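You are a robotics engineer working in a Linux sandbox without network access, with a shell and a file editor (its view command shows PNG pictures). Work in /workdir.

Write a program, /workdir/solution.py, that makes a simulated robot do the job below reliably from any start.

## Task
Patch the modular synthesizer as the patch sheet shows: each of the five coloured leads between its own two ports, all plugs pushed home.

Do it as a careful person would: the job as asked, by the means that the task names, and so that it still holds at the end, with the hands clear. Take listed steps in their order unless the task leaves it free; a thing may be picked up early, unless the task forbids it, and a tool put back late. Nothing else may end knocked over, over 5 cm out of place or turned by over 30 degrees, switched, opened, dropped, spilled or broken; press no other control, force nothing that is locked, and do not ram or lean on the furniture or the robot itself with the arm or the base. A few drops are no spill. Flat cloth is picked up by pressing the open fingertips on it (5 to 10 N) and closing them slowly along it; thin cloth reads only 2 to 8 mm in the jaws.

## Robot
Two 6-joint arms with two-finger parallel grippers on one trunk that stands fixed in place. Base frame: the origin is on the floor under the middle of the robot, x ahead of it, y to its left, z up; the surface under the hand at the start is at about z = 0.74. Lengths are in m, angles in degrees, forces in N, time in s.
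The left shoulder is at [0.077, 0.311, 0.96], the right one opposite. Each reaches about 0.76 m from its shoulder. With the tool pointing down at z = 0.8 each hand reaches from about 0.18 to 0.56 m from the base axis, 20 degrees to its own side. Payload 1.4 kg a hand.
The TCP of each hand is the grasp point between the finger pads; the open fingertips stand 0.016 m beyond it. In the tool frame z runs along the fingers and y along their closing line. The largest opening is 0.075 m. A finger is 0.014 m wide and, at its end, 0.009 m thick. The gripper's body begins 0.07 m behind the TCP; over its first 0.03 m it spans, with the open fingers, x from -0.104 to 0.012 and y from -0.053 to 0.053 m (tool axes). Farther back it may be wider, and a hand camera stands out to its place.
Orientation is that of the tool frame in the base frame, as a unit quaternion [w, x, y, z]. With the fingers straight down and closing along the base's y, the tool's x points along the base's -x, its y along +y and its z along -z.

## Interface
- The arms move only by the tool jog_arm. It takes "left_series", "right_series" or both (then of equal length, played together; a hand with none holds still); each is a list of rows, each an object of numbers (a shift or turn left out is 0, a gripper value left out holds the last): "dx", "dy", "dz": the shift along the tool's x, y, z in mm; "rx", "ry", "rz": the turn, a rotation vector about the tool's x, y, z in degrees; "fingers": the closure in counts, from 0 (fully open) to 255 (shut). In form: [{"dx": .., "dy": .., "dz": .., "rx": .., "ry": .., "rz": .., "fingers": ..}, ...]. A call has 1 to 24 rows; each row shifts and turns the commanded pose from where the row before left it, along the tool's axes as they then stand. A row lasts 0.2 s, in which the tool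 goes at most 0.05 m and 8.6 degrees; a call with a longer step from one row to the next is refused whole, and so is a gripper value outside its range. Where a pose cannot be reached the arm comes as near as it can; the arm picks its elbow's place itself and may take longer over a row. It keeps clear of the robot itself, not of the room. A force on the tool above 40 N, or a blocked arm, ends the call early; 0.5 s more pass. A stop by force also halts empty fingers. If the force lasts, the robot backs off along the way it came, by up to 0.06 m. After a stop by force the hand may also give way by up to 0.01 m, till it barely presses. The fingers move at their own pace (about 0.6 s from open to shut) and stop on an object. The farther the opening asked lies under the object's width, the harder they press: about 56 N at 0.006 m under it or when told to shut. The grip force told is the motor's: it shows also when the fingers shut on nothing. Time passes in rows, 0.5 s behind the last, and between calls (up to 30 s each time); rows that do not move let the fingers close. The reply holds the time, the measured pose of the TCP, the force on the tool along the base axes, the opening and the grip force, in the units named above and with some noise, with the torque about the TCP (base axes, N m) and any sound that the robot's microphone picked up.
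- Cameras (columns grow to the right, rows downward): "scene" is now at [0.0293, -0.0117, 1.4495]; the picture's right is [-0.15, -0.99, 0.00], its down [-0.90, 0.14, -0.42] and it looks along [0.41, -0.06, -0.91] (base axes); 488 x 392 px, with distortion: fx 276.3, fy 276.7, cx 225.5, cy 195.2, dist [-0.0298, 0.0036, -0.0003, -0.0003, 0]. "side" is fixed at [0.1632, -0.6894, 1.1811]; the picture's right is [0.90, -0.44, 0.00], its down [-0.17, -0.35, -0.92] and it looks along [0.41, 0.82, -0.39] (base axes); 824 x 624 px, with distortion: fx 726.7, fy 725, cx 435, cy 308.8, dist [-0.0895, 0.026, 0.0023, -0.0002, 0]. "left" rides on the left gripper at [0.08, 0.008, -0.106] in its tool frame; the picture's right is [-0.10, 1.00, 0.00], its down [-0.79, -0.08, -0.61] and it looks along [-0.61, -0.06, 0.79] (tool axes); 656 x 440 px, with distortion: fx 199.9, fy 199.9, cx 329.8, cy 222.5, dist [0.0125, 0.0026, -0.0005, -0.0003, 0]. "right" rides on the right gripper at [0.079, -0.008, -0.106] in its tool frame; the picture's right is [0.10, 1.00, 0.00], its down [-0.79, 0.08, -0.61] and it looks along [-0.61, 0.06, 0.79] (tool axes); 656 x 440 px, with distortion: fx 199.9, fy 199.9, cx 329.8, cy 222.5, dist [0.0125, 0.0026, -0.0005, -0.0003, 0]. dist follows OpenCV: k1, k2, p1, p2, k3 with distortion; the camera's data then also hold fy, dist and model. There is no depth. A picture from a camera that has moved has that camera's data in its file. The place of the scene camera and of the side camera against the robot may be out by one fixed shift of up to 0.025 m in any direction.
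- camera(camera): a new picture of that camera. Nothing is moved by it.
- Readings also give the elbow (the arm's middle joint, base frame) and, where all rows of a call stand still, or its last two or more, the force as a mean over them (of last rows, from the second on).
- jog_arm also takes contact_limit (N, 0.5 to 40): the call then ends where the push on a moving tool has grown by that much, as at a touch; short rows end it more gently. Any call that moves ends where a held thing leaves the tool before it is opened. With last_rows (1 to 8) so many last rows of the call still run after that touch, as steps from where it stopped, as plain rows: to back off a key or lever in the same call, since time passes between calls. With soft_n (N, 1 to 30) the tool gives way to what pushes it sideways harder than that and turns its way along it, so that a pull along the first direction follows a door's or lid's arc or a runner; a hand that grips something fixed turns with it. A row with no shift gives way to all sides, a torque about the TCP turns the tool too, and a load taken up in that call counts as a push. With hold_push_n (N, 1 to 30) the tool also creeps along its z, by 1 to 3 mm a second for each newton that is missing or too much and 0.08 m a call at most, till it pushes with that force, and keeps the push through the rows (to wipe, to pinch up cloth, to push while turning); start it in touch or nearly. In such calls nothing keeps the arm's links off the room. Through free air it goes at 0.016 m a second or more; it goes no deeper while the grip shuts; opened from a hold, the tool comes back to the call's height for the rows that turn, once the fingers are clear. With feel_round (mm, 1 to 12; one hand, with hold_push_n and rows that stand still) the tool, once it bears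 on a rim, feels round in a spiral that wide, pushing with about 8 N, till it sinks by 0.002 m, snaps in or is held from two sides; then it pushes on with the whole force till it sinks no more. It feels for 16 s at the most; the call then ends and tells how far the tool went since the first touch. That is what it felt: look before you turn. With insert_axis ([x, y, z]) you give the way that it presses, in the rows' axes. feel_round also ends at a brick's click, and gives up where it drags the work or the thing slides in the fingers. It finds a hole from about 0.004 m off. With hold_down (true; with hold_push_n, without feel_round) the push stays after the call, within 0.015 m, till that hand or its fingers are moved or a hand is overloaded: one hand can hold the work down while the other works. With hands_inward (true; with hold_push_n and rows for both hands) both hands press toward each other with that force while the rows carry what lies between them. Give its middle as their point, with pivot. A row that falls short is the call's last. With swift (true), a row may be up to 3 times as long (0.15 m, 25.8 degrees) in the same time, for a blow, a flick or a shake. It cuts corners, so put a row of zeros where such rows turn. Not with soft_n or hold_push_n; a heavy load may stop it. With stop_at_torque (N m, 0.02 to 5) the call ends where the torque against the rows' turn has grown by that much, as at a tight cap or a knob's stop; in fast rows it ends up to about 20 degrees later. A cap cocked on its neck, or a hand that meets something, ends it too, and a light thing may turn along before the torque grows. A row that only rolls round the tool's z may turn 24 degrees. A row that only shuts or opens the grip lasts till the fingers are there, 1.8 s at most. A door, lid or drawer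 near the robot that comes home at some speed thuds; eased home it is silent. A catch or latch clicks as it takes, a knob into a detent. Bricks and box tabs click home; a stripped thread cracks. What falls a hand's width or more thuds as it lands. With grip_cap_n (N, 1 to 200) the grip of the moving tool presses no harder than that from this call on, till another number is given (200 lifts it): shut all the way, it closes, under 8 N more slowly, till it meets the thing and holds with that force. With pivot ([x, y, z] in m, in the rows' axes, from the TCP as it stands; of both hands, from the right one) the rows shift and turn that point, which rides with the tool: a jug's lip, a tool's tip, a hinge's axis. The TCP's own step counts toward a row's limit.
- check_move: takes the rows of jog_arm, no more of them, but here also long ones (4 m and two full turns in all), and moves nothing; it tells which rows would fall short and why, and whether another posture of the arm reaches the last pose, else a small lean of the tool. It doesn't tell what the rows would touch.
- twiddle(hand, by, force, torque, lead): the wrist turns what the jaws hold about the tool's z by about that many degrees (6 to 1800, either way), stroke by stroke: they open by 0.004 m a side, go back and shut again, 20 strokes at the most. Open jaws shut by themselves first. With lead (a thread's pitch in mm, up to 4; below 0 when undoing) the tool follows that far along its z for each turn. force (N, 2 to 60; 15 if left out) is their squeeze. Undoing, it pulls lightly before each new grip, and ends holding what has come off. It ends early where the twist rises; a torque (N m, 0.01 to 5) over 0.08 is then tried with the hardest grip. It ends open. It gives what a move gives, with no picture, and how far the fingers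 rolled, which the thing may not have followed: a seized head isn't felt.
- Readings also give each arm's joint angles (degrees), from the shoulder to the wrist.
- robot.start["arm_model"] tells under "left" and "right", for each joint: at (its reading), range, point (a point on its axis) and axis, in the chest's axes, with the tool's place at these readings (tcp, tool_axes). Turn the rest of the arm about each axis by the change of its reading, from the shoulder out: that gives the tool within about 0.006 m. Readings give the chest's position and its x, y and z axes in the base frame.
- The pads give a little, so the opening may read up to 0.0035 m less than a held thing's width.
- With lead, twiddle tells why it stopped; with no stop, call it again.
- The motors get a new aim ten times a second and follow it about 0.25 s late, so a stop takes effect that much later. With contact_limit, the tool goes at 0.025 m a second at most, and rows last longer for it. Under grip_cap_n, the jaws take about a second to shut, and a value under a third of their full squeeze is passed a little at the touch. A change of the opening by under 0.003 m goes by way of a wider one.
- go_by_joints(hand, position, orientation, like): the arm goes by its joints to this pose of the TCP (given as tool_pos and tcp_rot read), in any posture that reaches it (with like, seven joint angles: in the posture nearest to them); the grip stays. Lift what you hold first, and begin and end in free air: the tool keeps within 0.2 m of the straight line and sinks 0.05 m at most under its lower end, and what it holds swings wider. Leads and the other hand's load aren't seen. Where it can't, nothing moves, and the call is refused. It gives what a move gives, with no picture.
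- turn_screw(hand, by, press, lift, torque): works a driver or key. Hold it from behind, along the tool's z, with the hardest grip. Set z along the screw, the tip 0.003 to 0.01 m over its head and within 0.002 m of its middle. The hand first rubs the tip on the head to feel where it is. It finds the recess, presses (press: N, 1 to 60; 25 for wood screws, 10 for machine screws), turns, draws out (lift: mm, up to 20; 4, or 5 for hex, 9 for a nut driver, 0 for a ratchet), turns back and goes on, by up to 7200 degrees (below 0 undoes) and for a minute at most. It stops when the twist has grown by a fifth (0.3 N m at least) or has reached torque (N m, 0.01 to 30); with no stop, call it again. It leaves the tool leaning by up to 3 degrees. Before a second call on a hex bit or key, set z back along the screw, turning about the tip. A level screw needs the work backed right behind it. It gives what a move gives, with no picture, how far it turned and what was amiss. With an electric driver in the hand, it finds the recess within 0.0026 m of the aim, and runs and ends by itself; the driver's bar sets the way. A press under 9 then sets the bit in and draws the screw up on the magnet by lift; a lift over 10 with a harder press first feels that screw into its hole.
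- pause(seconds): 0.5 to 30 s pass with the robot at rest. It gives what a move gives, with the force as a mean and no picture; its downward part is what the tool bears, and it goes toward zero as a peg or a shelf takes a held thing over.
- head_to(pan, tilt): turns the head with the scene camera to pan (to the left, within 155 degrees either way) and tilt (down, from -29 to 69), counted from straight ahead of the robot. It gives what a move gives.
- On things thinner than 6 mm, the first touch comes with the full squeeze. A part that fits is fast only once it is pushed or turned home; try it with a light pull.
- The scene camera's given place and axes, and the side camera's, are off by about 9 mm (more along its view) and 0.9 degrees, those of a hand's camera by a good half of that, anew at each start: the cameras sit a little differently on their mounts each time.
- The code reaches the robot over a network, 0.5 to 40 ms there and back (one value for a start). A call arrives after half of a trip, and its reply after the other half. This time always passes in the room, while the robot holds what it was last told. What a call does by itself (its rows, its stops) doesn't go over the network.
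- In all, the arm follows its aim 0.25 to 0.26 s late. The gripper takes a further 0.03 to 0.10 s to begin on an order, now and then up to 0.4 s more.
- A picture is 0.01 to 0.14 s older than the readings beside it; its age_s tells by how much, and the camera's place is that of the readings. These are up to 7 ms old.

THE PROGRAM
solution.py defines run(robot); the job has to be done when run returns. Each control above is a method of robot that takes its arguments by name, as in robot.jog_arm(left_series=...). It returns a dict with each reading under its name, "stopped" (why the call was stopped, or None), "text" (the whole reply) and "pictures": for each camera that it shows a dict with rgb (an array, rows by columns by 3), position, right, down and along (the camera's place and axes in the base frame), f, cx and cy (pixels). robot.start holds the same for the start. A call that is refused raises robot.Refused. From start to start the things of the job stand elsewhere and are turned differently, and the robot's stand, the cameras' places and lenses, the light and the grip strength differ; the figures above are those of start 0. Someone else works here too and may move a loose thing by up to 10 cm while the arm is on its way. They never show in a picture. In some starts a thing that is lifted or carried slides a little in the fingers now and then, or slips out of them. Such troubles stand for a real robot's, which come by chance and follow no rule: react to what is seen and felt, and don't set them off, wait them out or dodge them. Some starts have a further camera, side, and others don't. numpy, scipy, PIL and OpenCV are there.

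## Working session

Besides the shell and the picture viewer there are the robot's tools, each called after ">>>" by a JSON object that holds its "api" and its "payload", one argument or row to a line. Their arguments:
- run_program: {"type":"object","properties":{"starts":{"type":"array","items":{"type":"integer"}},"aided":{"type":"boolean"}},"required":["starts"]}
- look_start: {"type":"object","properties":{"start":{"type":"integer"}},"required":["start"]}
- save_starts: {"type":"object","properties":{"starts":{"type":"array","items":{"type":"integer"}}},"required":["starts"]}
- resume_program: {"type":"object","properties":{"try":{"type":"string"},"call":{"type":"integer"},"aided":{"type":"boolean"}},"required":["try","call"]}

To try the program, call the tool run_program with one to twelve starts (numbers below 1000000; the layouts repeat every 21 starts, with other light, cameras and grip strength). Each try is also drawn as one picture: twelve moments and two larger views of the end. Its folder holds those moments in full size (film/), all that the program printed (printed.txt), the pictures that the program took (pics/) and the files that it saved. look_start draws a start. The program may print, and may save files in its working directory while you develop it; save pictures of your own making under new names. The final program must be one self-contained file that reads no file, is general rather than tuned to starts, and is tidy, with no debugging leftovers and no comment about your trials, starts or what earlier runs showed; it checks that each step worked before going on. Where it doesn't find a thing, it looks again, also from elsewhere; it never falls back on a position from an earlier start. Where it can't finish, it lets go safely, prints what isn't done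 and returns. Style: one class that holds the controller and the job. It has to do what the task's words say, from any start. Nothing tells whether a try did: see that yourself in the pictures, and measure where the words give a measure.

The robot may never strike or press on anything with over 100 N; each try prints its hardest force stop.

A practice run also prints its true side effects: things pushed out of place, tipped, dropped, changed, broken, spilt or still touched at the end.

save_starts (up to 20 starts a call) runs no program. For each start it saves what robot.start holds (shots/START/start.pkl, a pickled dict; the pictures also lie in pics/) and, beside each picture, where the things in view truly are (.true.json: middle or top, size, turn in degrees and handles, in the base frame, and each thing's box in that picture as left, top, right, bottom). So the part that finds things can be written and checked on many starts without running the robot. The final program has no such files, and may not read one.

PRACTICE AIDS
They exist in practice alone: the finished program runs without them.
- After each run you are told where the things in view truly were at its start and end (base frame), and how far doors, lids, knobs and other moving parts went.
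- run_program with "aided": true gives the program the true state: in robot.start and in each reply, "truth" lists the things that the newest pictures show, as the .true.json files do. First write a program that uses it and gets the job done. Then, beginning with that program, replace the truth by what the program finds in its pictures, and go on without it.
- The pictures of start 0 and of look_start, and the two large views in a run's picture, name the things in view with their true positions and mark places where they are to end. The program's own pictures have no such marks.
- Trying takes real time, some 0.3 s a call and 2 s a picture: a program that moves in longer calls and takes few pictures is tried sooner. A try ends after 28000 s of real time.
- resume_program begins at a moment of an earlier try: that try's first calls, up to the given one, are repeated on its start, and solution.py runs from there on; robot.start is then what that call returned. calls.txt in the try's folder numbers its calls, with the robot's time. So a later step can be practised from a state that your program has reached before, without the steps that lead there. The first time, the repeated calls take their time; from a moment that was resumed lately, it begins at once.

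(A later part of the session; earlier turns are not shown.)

```bash
cd /workdir; ls; wc -l src/*
```

```text
__pycache__
e1.py
e10.py
e11.py
e12.py
e13.py
e14.py
e15.py
e16.py
e17.py
e2.py
e3.py
e4.py
e5.py
e6.py
e7.py
e8.py
e9.py
lg.sh
lw.sh
mk.sh
pics
runs
shots
solution.py
src
src_034
src_035
src_037
src_039
start0
tools
v
  328 src/a_head.py
   86 src/b_panel.py
  200 src/c_motion.py
   78 src/d_calib.py
   57 src/e_look.py
  117 src/f_plug.py
  244 src/g_fetch.py
  156 src/h_insert.py
  107 src/i_job.py
    4 src/z_run.py
 1377 total
```

```bash
cd /workdir; cat src/a_head.py src/b_panel.py src/c_motion.py
```

```text
"""Patches the modular synthesizer with two arms."""
from itertools import combinations, compress, islice, product
from types import SimpleNamespace

import cv2
import numpy as np
from scipy.optimize import least_squares
from scipy.spatial.transform import Rotation

X, Y, Z = np.eye(3)
HANDS = ("left", "right")
OTHER = {"left": "right", "right": "left"}
SIDE = {"left": 1, "right": -1}

TABLE_Z = 0.74
PANEL_Z = 0.7895
SYNTH_HALF = (0.076, 0.183)
# Lower than this z, a hand's camera keeps ahead of this x so as to clear the robot's own base.
TRUNK_X, TRUNK_Z = 0.21, 0.905

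# The panel's ports from left to right, back row first, and the patch sheet's list.
PORT_NAMES = (
    "SEQUENCER PITCH", "OSCILLATOR PITCH", "WOBBLE SINE", "FILTER CUTOFF",
    "FILTER HIGH", "ENVELOPE GATE", "AMPLIFIER LEVEL",
    "SEQUENCER GATE", "OSCILLATOR RAMP", "WOBBLE SQUARE", "FILTER IN",
    "FILTER LOW", "ENVELOPE OUT", "AMPLIFIER IN")
PORTS = {name: np.array([(-0.008, -0.052)[i // 7], 0.048 * (3 - i % 7), 0.0])
         for i, name in enumerate(PORT_NAMES)}
PATCH = {
    "red": ("SEQUENCER PITCH", "OSCILLATOR PITCH"),
    "green": ("WOBBLE SINE", "FILTER CUTOFF"),
    "yellow": ("OSCILLATOR RAMP", "FILTER IN"),
    "white": ("ENVELOPE OUT", "AMPLIFIER LEVEL"),
    "blue": ("FILTER LOW", "AMPLIFIER IN"),
}
MODULES = tuple(dict.fromkeys(name.split()[0] for name in PORT_NAMES))
DIVIDERS = (0.168, 0.12, 0.072, 0.024, -0.072, -0.12, -0.168)
WORD_SIZES = {
    "PITCH": (7.4, 30), "SINE": (7.4, 23.3), "CUTOFF": (7.4, 38.7), "HIGH": (7.4, 24.8), "GATE": (7.4, 27),
    "LEVEL": (7.4, 32.3), "RAMP": (7.4, 30), "SQUARE": (6.2, 34.5), "IN": (7.4, 9.5), "LOW": (7.4, 23),
    "OUT": (7.4, 21.3), "SEQUENCER": (5, 41), "OSCILLATOR": (5, 41.5), "WOBBLE": (6.8, 41.5),
    "FILTER": (7.4, 35), "ENVELOPE": (5.6, 41.5), "AMPLIFIER": (5.6, 41.5)}
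KNOBS = [np.array([0.050, 0.048 * (3 - i), 0.0]) for i in range(7)]
# Patches of the panel that fix a camera's place: x, y, half their length and width, and their own error.
MARKS = np.array(
    [(x, y, 0.0105, 0.0105, 0.0001) for x, y, _ in PORTS.values()]
    + [(x + 0.0165, y, 0.0055, WORD_SIZES[name.split()[1]][1] / 2000 + 0.002, 0.0004) for name, (x, y, _) in PORTS.items()]
    + [(-0.071, y, 0.006, 0.01, 0.0002) for y in DIVIDERS] + [(0.026, y, 0.01, 0.01, 0.0003) for y in DIVIDERS[1:-1]])
# A lead's hue, how far it may be off, and its least strength of colour.
DYES = {"red": (32, 22, 0.35), "yellow": (84, 22, 0.5), "green": (157, 36, 0.3), "blue": (248, 32, 0.3)}

# A plug's own z runs from its middle toward its pin. Its outline, in mm: place along z, distance
# from the axis, how far the edge faces along z, weight, and whether it has the lead's colour.
PIN_TIP, RIM, PLUG_RADIUS = 0.0255, 0.0125, 0.0055
OUTLINE = np.array([(z, side * r, facing, weight, dyed) for side in (-1, 1) for z, r, facing, weight, dyed in (
    *[(z, 5.5, 0, 1, 1) for z in (-12, -7, -2, 3, 7, 10.5)], (-16, 4.25, -0.64, 2, 1),
    (-20, 3, 0, 1, 1), (-23.5, 3, 0, 1, 1), (-30, 2.1, 0, 0.7, 1), (12.5, 3.7, 1, 2.5, 1),
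    *[(z, 1.75, 0, 0.6, 0) for z in (15.5, 19, 22.5)], (25.4, 0.1, 1, 0.4, 0))])
# Places beside a plug, in the same form, where neither an edge nor its colour belongs.
BARE = np.array([(z, side * r, 0) for side in (-1, 1) for z, r in (
    (-33, 6), (-27, 6), (-9, 9), (0, 9), (9, 9), (17, 5.5), (21, 5.5), (25, 5.5))])
OUTLINE_SHARES = OUTLINE[:, 3] / OUTLINE[:, 3].sum()
FINGER = ((0.008, 0.017), (-0.008, 0.017), (-0.07, -0.04), (0.01, -0.04))
# Points round the half-shut fingers, the gripper's body and the camera, tight and with some room to spare.
HULL = np.array([(x, side * (y + spare), z) for side in (-1, 1) for spare in (0, 0.007, 0.014) for x, y, z in (
    (0.008, 0.029, 0), (-0.025, 0.025, 0), (0.008, 0.036, -0.02), (-0.045, 0.028, -0.02), (0.008, 0.043, -0.04),
    (-0.03, 0.04, -0.04), (-0.07, 0.03, -0.04), (0.012, 0.053, -0.07), (-0.045, 0.053, -0.07), (0.085, 0.015, -0.085))])
FINGERTIPS = np.array([[0.0065, -0.0393, 0.016], [0.0065, 0.0393, 0.016]])

# What is estimated from the pictures: the synthesizer's x, y and turn, and for each arm its
# joints' fixed errors, their play, and the error of its camera's mount.
SYNTH = slice(0, 3)
OFFSET = {"left": slice(3, 9), "right": slice(21, 27)}
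PLAY = {"left": slice(9, 15), "right": slice(27, 33)}
MOUNT = {"left": slice(15, 21), "right": slice(33, 39)}
SYNTH_SPREAD = np.array([0.02, 0.02, 0.04])
PLAY_SPREAD = np.radians([0.2, 0.2, 0.2, 0.3, 0.3, 0.3])
ARM_SPREAD = np.r_[np.radians([1.5, 1.5, 1.5, 3, 3, 3]), PLAY_SPREAD, [0.006] * 3, [0.007] * 3]

FRICTION_LAG = np.radians([0.2, 0.4, 0.4, 0.4, 0.25, 0.3])
JOINT_STIFFNESS = np.array([80, 80, 80, 20, 10, 10])
# How far each joint sags beyond its motor, in radians for each metre of the hand's lever about it.
SAG = np.array([0, 0.022, 0.01, 0.04, 0.18, 0])
OPEN, WIDE, AJAR, LOOSE, SHUT = 0, 40, 150, 187, 255
PLUG_WIDTHS, CABLE_WIDTHS = (0.0075, 0.0125), (0.0006, 0.005)
# Where a plug's middle belongs in the tool's axes.
GRIP = (0.0035, 0, 0.013)
# How far behind a plug's middle its cable is taken where the plug itself can't be got at.
BY_CABLE = 0.044

# How much deeper a pin reads, for each newton, than it truly is.
FLEX = 0.00038
# A pin that is let down reads this much short of where it was aimed.
LANDS_SHORT = 0.002

# How far the tool leans while it holds a plug upright, and the left hand's bearing at the panel.
SLANT, PANEL_YAW = 60, -32

# Stances (x, y, z, yaw, pitch) of the left hand; the right hand's are their mirror images.
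PARK = (0.32, 0.30, 0.98, -10, 15)
OVERVIEWS = ((0.33, 0.15, 0.97, 0, 0), (0.48, 0.25, 0.94, 0, 14), (0.38, 0.28, 0.96, 0, 0), (0.28, 0.12, 0.92, -20, -10))
LIFT_LYING = (0.40, 0.0, 1.19, -35, 75)
LIFT_UPRIGHT = ((0.35, 0.04, 0.90, -52, 50), (0.34, 0.07, 1.0, -55, 28), (0.34, 0.07, 1.08, -55, 16))
LIFT_REVERSED = (0.35, 0.06, 1.15, -55, 34)
HAND_DOWN = ((0.42, 0.06, 1.17, -10, 60), (0.46, 0.12, 1.14, 20, 43), (0.46, 0.11, 1.05, 35, 24))
STAND_BACK = ((0.44, 0.19, 1.06, 15, 25), (0.34, 0.19, 0.97, -30, 40))
SPREAD_TAKER = ((0.37, 0.085, 0.83, -70, 57), (0.38, 0.125, 0.865, -70, 58), (0.38, 0.115, 0.89, -55, 60))
SPREAD_HOLDER = ((0.39, 0.05, 1.04, -55, 25), (0.39, 0.09, 0.98, -58, 42), (0.38, 0.115, 0.89, -55, 60))
PUT_DOWN = ((0.34, -0.13, 1.12, -60, 45), (0.34, -0.11, 1.06, -60, 35), (0.34, 0.05, 0.97, -60, 20), (0.34, 0.15, 0.79, -60, 10))
INSPECT = (0.39, 0.085, 0.89, -42, 60)
# Views of a dangling plug: how far before and above it the tool stands, its yaw and its pitch.
GLANCES = ((0.07, 0.05, -80, 55), (0.08, 0.085, -35, 40), (0.08, 0.085, -85, 40), (0.07, 0.06, -42, 52))
CATCH_YAWS = (-52, -66, -40, -85)
HEAD_VIEWS = ((0, 58), (-12, 52), (12, 52), (0, 66))
CHECKS = ((0.36, 0.10, 0.93, -10, 45), (0.38, 0.12, 0.89, -25, 60))
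SURVEY = ((0.40, 0.17, 0.98, -10, 10), (0.36, 0.16, 0.90, -45, 55), (0.44, 0.15, 0.88, 5, 30))

TEXEL = 0.00025
TEXTURE_HALF = (0.095, 0.19)


def turn(axis, degrees):
    return Rotation.from_rotvec(np.radians(degrees) * axis).as_matrix()


def frame(position, axes=np.eye(3)):
    pose = np.eye(4)
    pose[:3, :3], pose[:3, 3] = axes, position
    return pose


def carry(pose, points):
    return np.asarray(points) @ pose[:3, :3].T + pose[:3, 3]


def nudge(pose, twist):
    """Shifts a pose and turns it about its own origin; the twist is in base axes."""
    return frame(pose[:3, 3] + twist[:3],
                 Rotation.from_rotvec(twist[3:]).as_matrix() @ pose[:3, :3])


def twist_between(start, end):
    return np.r_[end[:3, 3] - start[:3, 3],
                 Rotation.from_matrix(end[:3, :3] @ start[:3, :3].T).as_rotvec()]


def in_full(stance):
    return np.r_[stance, 0.0][:6]


def shifted(stance, shift):
    return in_full(stance) + np.r_[shift, 0, 0, 0]


def tool_pose(stance):
    """A stance is x, y, z, yaw, pitch and maybe roll: fingers down, then leaning by pitch toward the bearing yaw."""
    yaw, pitch, roll = in_full(stance)[3:]
    return frame(stance[:3], turn(Z, yaw) @ turn(X, roll) @ turn(Y, 180 - pitch))


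def stance_of(pose):
    ahead = unit(np.cross(pose[:3, 1], Z))
    pitch = np.arctan2(pose[:3, 2] @ ahead, -pose[:3, 0] @ ahead)
    return np.r_[pose[:3, 3], bearing(ahead), np.degrees([pitch, np.arcsin(pose[2, 1])])]


def sided(hand, stances):
    """Stances are written for the left hand and mirrored for the right."""
    return np.array(stances, float) * [1, SIDE[hand], 1, SIDE[hand], 1]


def heading(degrees):
    return turn(Z, degrees) @ X


def bearing(vector):
    return np.degrees(np.arctan2(vector[1], vector[0]))


def unit(vector):
    return vector / np.sqrt(np.einsum("...i,...i", vector, vector))[..., None]


def blur(image, sigma):
    return cv2.GaussianBlur(image, (0, 0), sigma)


def make_view(picture):
    """A picture without distortion, with its lens and its camera's pose."""
    lens = np.array([[picture["f"], 0, picture["cx"]],
                     [0, picture.get("fy", picture["f"]), picture["cy"]], [0, 0, 1]])
    rgb = np.asarray(picture["rgb"], np.float32) / 255
    maps = cv2.initUndistortRectifyMap(lens, np.array(picture.get("dist", [0.0] * 5), float),
                                       None, lens, rgb.shape[1::-1], cv2.CV_32FC1)
    rgb = cv2.remap(rgb, *maps, cv2.INTER_CUBIC, borderMode=cv2.BORDER_REPLICATE).clip(0, 1)
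    axes = np.array([picture["right"], picture["down"], picture["along"]]).T
    return SimpleNamespace(rgb=rgb, grey=rgb.mean(axis=2), clear=np.ones(rgb.shape[:2], np.float32), lens=lens,
                           pose=frame(picture["position"], Rotation.from_matrix(axes).as_matrix()))


def project(view, points, pose=None):
    pose = view.pose if pose is None else pose
    matrix = view.lens @ pose[:3, :3].T
    local = matrix @ np.reshape(points, (-1, 3)).T - (matrix @ pose[:3, 3])[:, None]
    return (local[:2] / np.maximum(local[2], 1e-3)).T.reshape(*np.shape(points)[:-1], 2)


def sample(image, pixels):
    """Reads an image between its pixels; what lies outside it reads as zero."""
    flat = pixels.reshape(-1, 2).astype(np.float32)
    padded = np.resize(flat, (-(-len(flat) // 512), 512, 2))
    values = cv2.remap(image, padded, None, cv2.INTER_LINEAR)
    return values.reshape(-1, *image.shape[2:])[:len(flat)].reshape(pixels.shape[:-1] + image.shape[2:])


def grid(xs, ys, z):
    return np.stack(np.broadcast_arrays(xs[:, None], ys[None, :], z), axis=-1)


def peak(scores):
    """The place (column, row) and height of a score map's best value."""
    row, column = np.unravel_index(scores.argmax(), scores.shape)
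    place = np.array([column, row], float)
    for k, line, at in ((0, scores[row], column), (1, scores[:, column], row)):
        if 0 < at < len(line) - 1:
            a, b, c = line[at - 1:at + 2]
            place[k] += 0.5 * (a - c) / min(a - 2 * b + c, -1e-9)
    return place, scores[row, column]


def plug_pose(middle, axis, up=Z):
    """A plug's pose; its x lies as near to the direction up as it can."""
    across = unit(np.cross(axis, up))
    return frame(middle, np.column_stack([np.cross(across, axis), across, axis]))


def held_as(pose):
    """A plug in a hand: its pose and its pin's tip in the tool's axes, the pitch that sets it upright,
    and whether it can be plugged in like that."""
    slant = np.degrees(np.arctan2(pose[0, 2], pose[2, 2]))
    fits = 50 < slant < 73 and 0.001 < pose[:3, 3] @ pose[:3, 2] < 0.02
    return SimpleNamespace(pose=pose, tip=carry(pose, PIN_TIP * Z), slant=slant, fits=fits,
                           by_cable=pose[:3, 3] @ pose[:3, 2] > 0.03)


def tint(view, colour, lying=False):
    """For each pixel, from 0 to 1, how well it fits a lead's colour; only a lying plug is well lit."""
    light = view.rgb / view.table
    red, green, blue = np.log(light + 0.1).transpose(2, 0, 1)
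    a, b = 0.87 * (red - green), (red + green) / 2 - blue
    strength, shade = np.hypot(a, b), light.mean(axis=2)
    if colour == "white":
        most, darkest = (0.3, 1.0) if lying else (0.5, 0.25)
        fit = ((most - strength) / 0.15).clip(0, 1) * ((shade - darkest) / 0.35).clip(0, 1)
    else:
        hue, width, least = DYES[colour]
        off = (np.degrees(np.arctan2(b, a)) - hue + 180) % 360 - 180
        fit = (2.2 * (1 - abs(off) / width)).clip(0, 1) * ((strength - least) / 0.2).clip(0, 1)
    return fit if lying else np.maximum(fit, (2.5 * (0.4 - shade)).clip(0, 0.6))


def differs(light, least):
    """Where a picture's light, as a logarithm against the table's, shows something else than table or shadow."""
    shade = light.mean(axis=2)
    return (np.linalg.norm(light - shade[..., None], axis=2) > least) | (shade > 1.3 * least) | (shade < -5 * least)


def bulky_parts(view):
    """Where a view shows things that are thicker than a lead."""
    other = differs(np.log(view.rgb / view.table + 0.1) - 0.25, 0.22).astype(np.uint8)
    return np.float32(cv2.morphologyEx(other, cv2.MORPH_OPEN, np.ones((13, 13))))


def edge_colours(view):
    """The picture in a form in which a step of shade or of colour counts alike in light and shadow."""
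    light = np.log(view.rgb / view.table + 0.4).astype(np.float32)
    shade = light.mean(axis=2, keepdims=True)
    return 2 * light - shade


def outline(view, middles, axes, shape=OUTLINE):
    """Where the outlines of such plugs show, and the outward direction there."""
    middles, axes = middles[..., None, :], axes[..., None, :]
    sight = unit(view.pose[:3, 3] - middles)
    across = unit(np.cross(axes, sight))
    along, out, facing = shape[:, :1] / 1000, shape[:, 1:2] / 1000, shape[:, 2:3]
    bulge = (along == RIM) * np.sqrt(np.maximum(PLUG_RADIUS ** 2 - out ** 2, 0))
    deep = -np.sign((sight * axes).sum(-1, keepdims=True)) * np.cross(across, axes)
    points = middles + along * axes + out * across + bulge * deep
    pixels = project(view, points)
    tangent = project(view, points + 0.001 * (np.sqrt(1 - facing ** 2) * axes - facing * np.sign(out) * across))
    normals = unit(tangent - pixels + 1e-9)[..., ::-1] * (1, -1)
    outward = project(view, points + 0.001 * (np.sign(out) * (facing < 1) * across + facing * axes)) - pixels
    return pixels, normals * np.sign((normals * outward).sum(-1, keepdims=True))


def draw_word(texture, word, middle, size, shade):
    ink = cv2.putText(np.zeros((100, 600), np.uint8), word, (10, 70), cv2.FONT_HERSHEY_SIMPLEX, 2, 255, 9)
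    left, top, width, height = cv2.boundingRect(ink)
    row, column = np.round((np.array(middle) - np.divide(size, 2) + TEXTURE_HALF) / TEXEL).astype(int)
    rows, columns = np.round(np.divide(size, TEXEL)).astype(int)
    ink = cv2.resize(ink[top:top + height, left:left + width], (columns, rows), interpolation=cv2.INTER_AREA)
    patch = texture[row:row + rows, column:column + columns]
    patch += (shade - patch) * ink[::-1, ::-1] / 255


def draw_panel():
    """The panel in grey, from above: rows run along its x, columns along its y."""
    xs, ys = (np.arange(-half, half, TEXEL) + TEXEL / 2 for half in TEXTURE_HALF)
    x, y = xs[:, None], ys[None, :]
< truncated lines 311-340 >
...   interpolation=cv2.INTER_AREA)
        template = template - blur(template, 5)
        xs, ys = np.arange(-0.25, 0.25, step), np.arange(-0.5, 0.5, step)
        best = (-1, None)
        for yaw in range(-45, 46, 2):
            plane = frame([0.55, 0, PANEL_Z], turn(Z, yaw))
            flat = sample(view.grey, project(view, carry(plane, grid(xs, ys, 0.0))))
            place, score = peak(cv2.matchTemplate(flat - blur(flat, 5), template, cv2.TM_CCOEFF_NORMED))
            if score > best[0]:
                middle = place[::-1] * step + (xs[0], ys[0]) + TEXTURE_HALF
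                best = (score, plane @ frame([*middle, 0]))
        return best[1], best[0]

    def render_panel(self, view, pose):
        """How the panel would look from a camera at this pose."""
        local = np.linalg.inv(pose) @ self.synth
        x, y = TEXEL / 2 - np.array(TEXTURE_HALF)
        to_panel = np.array([[0, TEXEL, x], [TEXEL, 0, y], [0, 0, 1]])
        finer = np.array([[3, 0, 1], [0, 5, 2], [0, 0, 1]])
        height, width = view.grey.shape
        image = cv2.warpPerspective(self.texture, finer @ view.lens @ local[:3, [0, 1, 3]] @ to_panel,
                                    (3 * width, 5 * height), borderValue=0.3)
        return blur(cv2.resize(image, (width, height), interpolation=cv2.INTER_AREA), 0.7)

    def match_marks(self, view, pose, reach):
        """Finds the panel's marks within about reach of their places: points, pixels, and errors in pixels."""
        expected = self.render_panel(view, pose)
        limit = np.array(view.grey.shape[::-1])
        covered = [tuple(PORTS[port][:2]) for port in self.standing]
        found = []
        for x, y, length, width, error in MARKS:
            point = carry(self.synth, (x, y, 0))
            box = project(view, carry(self.synth, grid(x + np.array([-length, length]), y + np.array([-width, width]), 0.0)), pose)
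            low, high = np.floor(box.min((0, 1)) - 3).astype(int), np.ceil(box.max((0, 1)) + 4).astype(int)
            if (x, y) in covered or (low < 0).any() or (high > limit).any() or (high - low).min() < 10:
                continue
            scale = view.lens[0, 0] / ((point - pose[:3, 3]) @ pose[:3, 2])
            margin = int(2 + reach * (scale + 500))
            first, last = np.maximum(low - margin, 0), np.minimum(high + margin, limit)
            place, score = peak(cv2.matchTemplate(
                view.grey[first[1]:last[1], first[0]:last[0]],
                expected[low[1]:high[1], low[0]:high[0]], cv2.TM_CCOEFF_NORMED))
            if score > 0.55:
                found.append([*point, *project(view, point, pose) + place + first - low,
                              np.hypot(0.2, scale * error) / score ** 2])
        found = np.reshape(found, (-1, 6))
        return found[:, :3], found[:, 3:5], found[:, 5]

    def register(self, view, reach):
        """The marks of the panel (its own axes) that agree on one camera pose, with their pixels and errors."""
        pose = view.pose
        spread = np.r_[[0.012] * 3, [0.05] * 3]
        for reach, slack in ((reach, 7), (0.004, 3.5), (0.001, 2.5)):
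            points, pixels, errors = self.match_marks(view, pose, reach)
            if len(points) < 4:
                return None

            def misses(x):
                return (project(view, points, nudge(pose, x * spread)) - pixels) / errors[:, None]
            now = misses(np.zeros(6))
            slopes = np.stack([(misses(1e-3 * d) - now) * 1e3 for d in np.eye(6)], axis=-1)
            triples = np.array(list(combinations(range(len(points)), 3)))
            a, b = slopes[triples].reshape(-1, 6, 6), -now[triples].reshape(-1, 6, 1)
            guesses = np.linalg.solve(a.transpose(0, 2, 1) @ a + 2 * np.eye(6), a.transpose(0, 2, 1) @ b)[..., 0]
            gaps = np.linalg.norm(np.einsum("nij,gj->gni", slopes, guesses) + now, axis=-1)
            votes = np.maximum(1 - (gaps / slack) ** 2, 0).sum(1) - 0.1 * (guesses ** 2).sum(1)
            good = gaps[votes.argmax()] < slack
            offset = twist_between(view.pose, pose) / spread
            pose = nudge(pose, spread * least_squares(lambda x: np.r_[misses(x)[good].ravel(), 0.7 * (x + offset)],
                                                      guesses[votes.argmax()], loss="soft_l1").x)
        good = np.linalg.norm(misses(np.zeros(6)), axis=1) < 2.5
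        if good.sum() < 6:
            return None
        return SimpleNamespace(points=carry(np.linalg.inv(self.synth), points[good]), pixels=pixels[good],
                               errors=errors[good], pose=pose)

    def __init__(self, robot):
        self.robot = robot
        self.texture = draw_panel()
        self.state = np.zeros(39)
        self.doubt = np.diag(np.r_[SYNTH_SPREAD, ARM_SPREAD, ARM_SPREAD] ** 2)
        self.sounds = set()
        self.table = {}
        self.standing = {}
        self.home = set()
        self.came_out = set()
        self.missed = []
        self.kinked = False
        self.arms = {}
        for hand in HANDS:
            model = robot.start["arm_model"][hand]
            chest = np.array(robot.start["chest position"])
            used = [0, 1, 3, 4, 5, 6]
            self.arms[hand] = SimpleNamespace(
                held=None, joints=np.radians(model["at"])[used],
                zero=np.radians(model["at"])[used], limits=np.radians(model["range"])[used],
                points=np.array(model["point"])[used] + chest, axes=unit(np.array(model["axis"])[used]),
                tool=frame(np.array(model["tcp"]) + chest,
                           Rotation.from_matrix(np.array(model["tool_axes"]).T).as_matrix()))
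        self.take_readings(robot.start)
        for hand, arm in self.arms.items():
            arm.command, arm.stance = arm.read, stance_of(arm.read)
            arm.mount = np.linalg.inv(arm.read) @ make_view(robot.start["pictures"][hand]).pose

    def forward(self, hand, joints):
        """The tool's pose at these joint angles, and its twist per joint."""
        arm = self.arms[hand]
        turns = Rotation.from_rotvec(arm.axes * (joints - arm.zero)[:, None]).as_matrix()
        moved, points, axes = np.eye(4), [], []
        for point, axis, rotation in zip(arm.points, arm.axes, turns):
            points.append(carry(moved, point))
            axes.append(moved[:3, :3] @ axis)
            moved = moved @ frame(point - rotation @ point, rotation)
        pose = moved @ arm.tool
        return pose, np.vstack([np.cross(axes, pose[:3, 3] - points).T, np.transpose(axes)])

    def inverse(self, hand, pose, joints, error=0.0):
        """Joint angles that come nearest to a pose, and by how much they miss it."""
        arm = self.arms[hand]
        weights = np.r_[1, 1, 1, 0.2, 0.2, 0.2]
        low, high = arm.limits.T + error + np.radians([[4, 4, 15, 4, 4, 4], [-4] * 6])
        for _ in range(30):
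            reached, slopes = self.forward(hand, joints)
            miss = weights * twist_between(reached, pose)
            if np.linalg.norm(miss) < 2e-5:
                break
            slopes = slopes * weights[:, None]
            for _ in range(2):
                step = np.linalg.solve(slopes.T @ slopes + 1e-5 * np.eye(6), slopes.T @ miss)
                slopes = slopes * np.where(step > 0, joints < high, joints > low)
            joints = np.clip(joints + step * min(1, 0.35 / abs(step).max()), low, high)
        return joints, np.linalg.norm(miss)

    def sag(self, hand, joints):
        pose, slopes = self.forward(hand, joints)
        return SAG * (slopes.T @ np.r_[-Z, np.cross(0.09 * pose[:3, 2], Z)])

    def take_readings(self, reply):
        for hand, arm in self.arms.items():
            w, x, y, z = reply[hand + "_tcp_rot"]
            arm.read = frame(reply[hand + "_tool_pos"], Rotation.from_quat([x, y, z, w]).as_matrix())
            told = np.radians(reply[hand + "_joint angles"])[[0, 1, 3, 4, 5, 6]]
            joints = self.inverse(hand, arm.read, told)[0]
            self.forget_play(hand, joints - arm.joints)
            arm.joints, arm.sag = joints, self.sag(hand, joints)
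            arm.width = reply[hand + "_width"]
            arm.force = np.array(reply[hand + "_force"])
        self.sounds.update(sound for line in reply["text"].splitlines() if line.startswith("heard")
                           for sound in ("snap", "pop") if sound in line)

    def play(self, paths, fingers=None):
        """Sends commanded poses as rows, cutting long steps; tells whether they ran to the end."""
        steps = list(zip(*paths.values()))
        while steps:
            series = {hand: [] for hand in paths}
            while steps and max(map(len, series.values())) < 24:
                twists = [twist_between(self.arms[hand].command, pose) for hand, pose in zip(paths, steps[0])]
                cuts = int(np.linalg.norm(np.reshape(twists, (-1, 2, 3)) / [[0.047], [0.142]], axis=2).max()) + 1
                for hand, twist in zip(paths, twists):
                    series[hand].append(self.next_row(hand, twist / cuts, fingers))
                steps = steps[cuts == 1:]
            reply = self.robot.jog_arm(**{hand + "_series": rows for hand, rows in series.items()})
            self.take_readings(reply)
            for hand in paths:
                arm = self.arms[hand]
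                if reply["stopped"]:
                    arm.command, arm.stance = arm.read, stance_of(self.pose(hand))
                elif hand + " hand out of reach" in reply["text"]:
                    self.go_by_joints(hand, arm.read)
            self.check_grips()
            if reply["stopped"]:
                return False
        return True

    def next_row(self, hand, twist, fingers):
        arm = self.arms[hand]
        step = np.linalg.inv(arm.command) @ nudge(arm.command, twist)
        arm.command = arm.command @ step
        values = np.r_[1000 * step[:3, 3], Rotation.from_matrix(step[:3, :3]).as_rotvec(degrees=True)]
        row = dict(zip(("dx", "dy", "dz", "rx", "ry", "rz"), map(float, values)))
        return row if fingers is None else {**row, "fingers": fingers}

    def go_by_joints(self, hand, pose):
        """Commands a pose outright, so that it is known again what the rows add to."""
        arm = self.arms[hand]
        x, y, z, w = Rotation.from_matrix(pose[:3, :3]).as_quat().tolist()
        like = np.insert(np.degrees(self.inverse(hand, pose, arm.joints)[0]), 2, 0).tolist()
        try:
            self.take_readings(self.robot.go_by_joints(
                hand=hand, position=pose[:3, 3].tolist(), orientation=[w, x, y, z], like=like))
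            arm.command = pose
        except self.robot.Refused:
            arm.command = arm.read

    def has_hold(self, hand, held):
        least, most = CABLE_WIDTHS if held.by_cable else PLUG_WIDTHS
        return least < self.arms[hand].width < most

    def check_grips(self):
        for hand, arm in self.arms.items():
            if arm.held and not self.has_hold(hand, arm.held):
                arm.held = None
                raise Setback(f"the {hand} hand lost its plug")

    def motor_angles(self, hand, pose):
        """The joint readings at which the tool truly has this pose."""
        arm = self.arms[hand]
        error = self.state[OFFSET[hand]] + self.state[PLAY[hand]]
        joints = self.inverse(hand, pose, arm.joints + error, error)[0]
        return joints - error - self.sag(hand, joints)

    def move(self, pace=1.0, fingers=None, **routes):
        """Takes the hands together through their stances."""
        corners = np.array([[self.arms[hand].stance, *map(in_full, route if np.ndim(route[0]) else [route])]
                            for hand, route in routes.items()])
        paths = {hand: [] for hand in routes}
        for start, end in zip(corners.swapaxes(0, 1), corners.swapaxes(0, 1)[1:]):
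            span = end - start
            rows = max(np.linalg.norm(span[:, :3], axis=1).max() / 0.04,
                       np.linalg.norm(span[:, 3:], axis=1).max() / 7.5)
            for share in np.linspace(0, 1, int(rows / pace) + 2)[1:]:
                for hand, stance in zip(routes, start + share * span):
                    pose = tool_pose(shifted(stance, self.off_trunk(hand, stance) * X))
                    paths[hand].append(self.forward(hand, self.motor_angles(hand, pose))[0])
        for hand, route in zip(routes, corners):
            self.arms[hand].stance = route[-1]
        if not self.play(paths, fingers):
            raise Setback("an arm was stopped on its way")

    def settle(self, hand, within=0.0015):
        """Brings a hand to rest on its stance against the friction of its joints; tells how far off it stays."""
        arm = self.arms[hand]
        goal = tool_pose(arm.stance)
        for _ in range(4):
            miss = twist_between(self.pose(hand), goal)
            if np.linalg.norm(miss[:3]) < within:
                break
            slopes = self.forward(hand, arm.joints)[1] * np.r_[1, 1, 1, 0.1, 0.1, 0.1][:, None]
            needed = np.linalg.solve(slopes.T @ slopes + 1e-3 * np.eye(6), slopes.T @ np.r_[miss[:3], 0.1 * miss[3:]])
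            lead = self.inverse(hand, arm.command, arm.joints)[0] - arm.joints
            way = np.sign(needed)
            push = np.where(abs(needed) > 0.0007, way * np.maximum(way * lead, 0.6 * FRICTION_LAG), 0.5 * lead)
            self.play({hand: [self.forward(hand, arm.joints + needed + push)[0]]})
        return np.linalg.norm(self.pose(hand)[:3, 3] - goal[:3, 3])

    def off_trunk(self, hand, stance):
        """How far a stance has to come forward for the hand's camera to clear the robot's base."""
        x, _, z = carry(tool_pose(stance), self.arms[hand].mount[:3, 3])
        return max(min(TRUNK_X - x, 3 * (TRUNK_Z - z)), 0)

    def reaches(self, hand, stance):
        """Whether a hand can take this stance, with its camera clear of the table and of the robot's base."""
        arm, pose = self.arms[hand], tool_pose(stance)
        return (carry(pose, arm.mount[:3, 3])[2] > TABLE_Z + 0.033 and not self.off_trunk(hand, stance)
                and self.inverse(hand, pose, arm.joints)[1] < 0.0005)

    def release(self, hand, fingers=AJAR):
        self.arms[hand].held = None
        self.play({hand: [self.arms[hand].command]}, fingers)

    def holders(self):
        return [hand for hand in HANDS if self.arms[hand].held]

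    def grasp(self, hand, plug):
        """Shuts the fingers on a plug that has this pose; tells whether they hold it."""
        arm = self.arms[hand]
        local = np.linalg.inv(self.pose(hand)) @ plug
        self.play({hand: [arm.command]}, SHUT)
        held = held_as(plug_pose(local[:3, 3] * (1, 0, 1), unit(local[:3, 2] * (1, 0, 1)), turn(Y, -90) @ local[:3, 2]))
        arm.held = held if self.has_hold(hand, held) else None
        return bool(arm.held)

    def wait(self, seconds):
        self.take_readings(self.robot.pause(seconds=seconds))
        self.check_grips()
```

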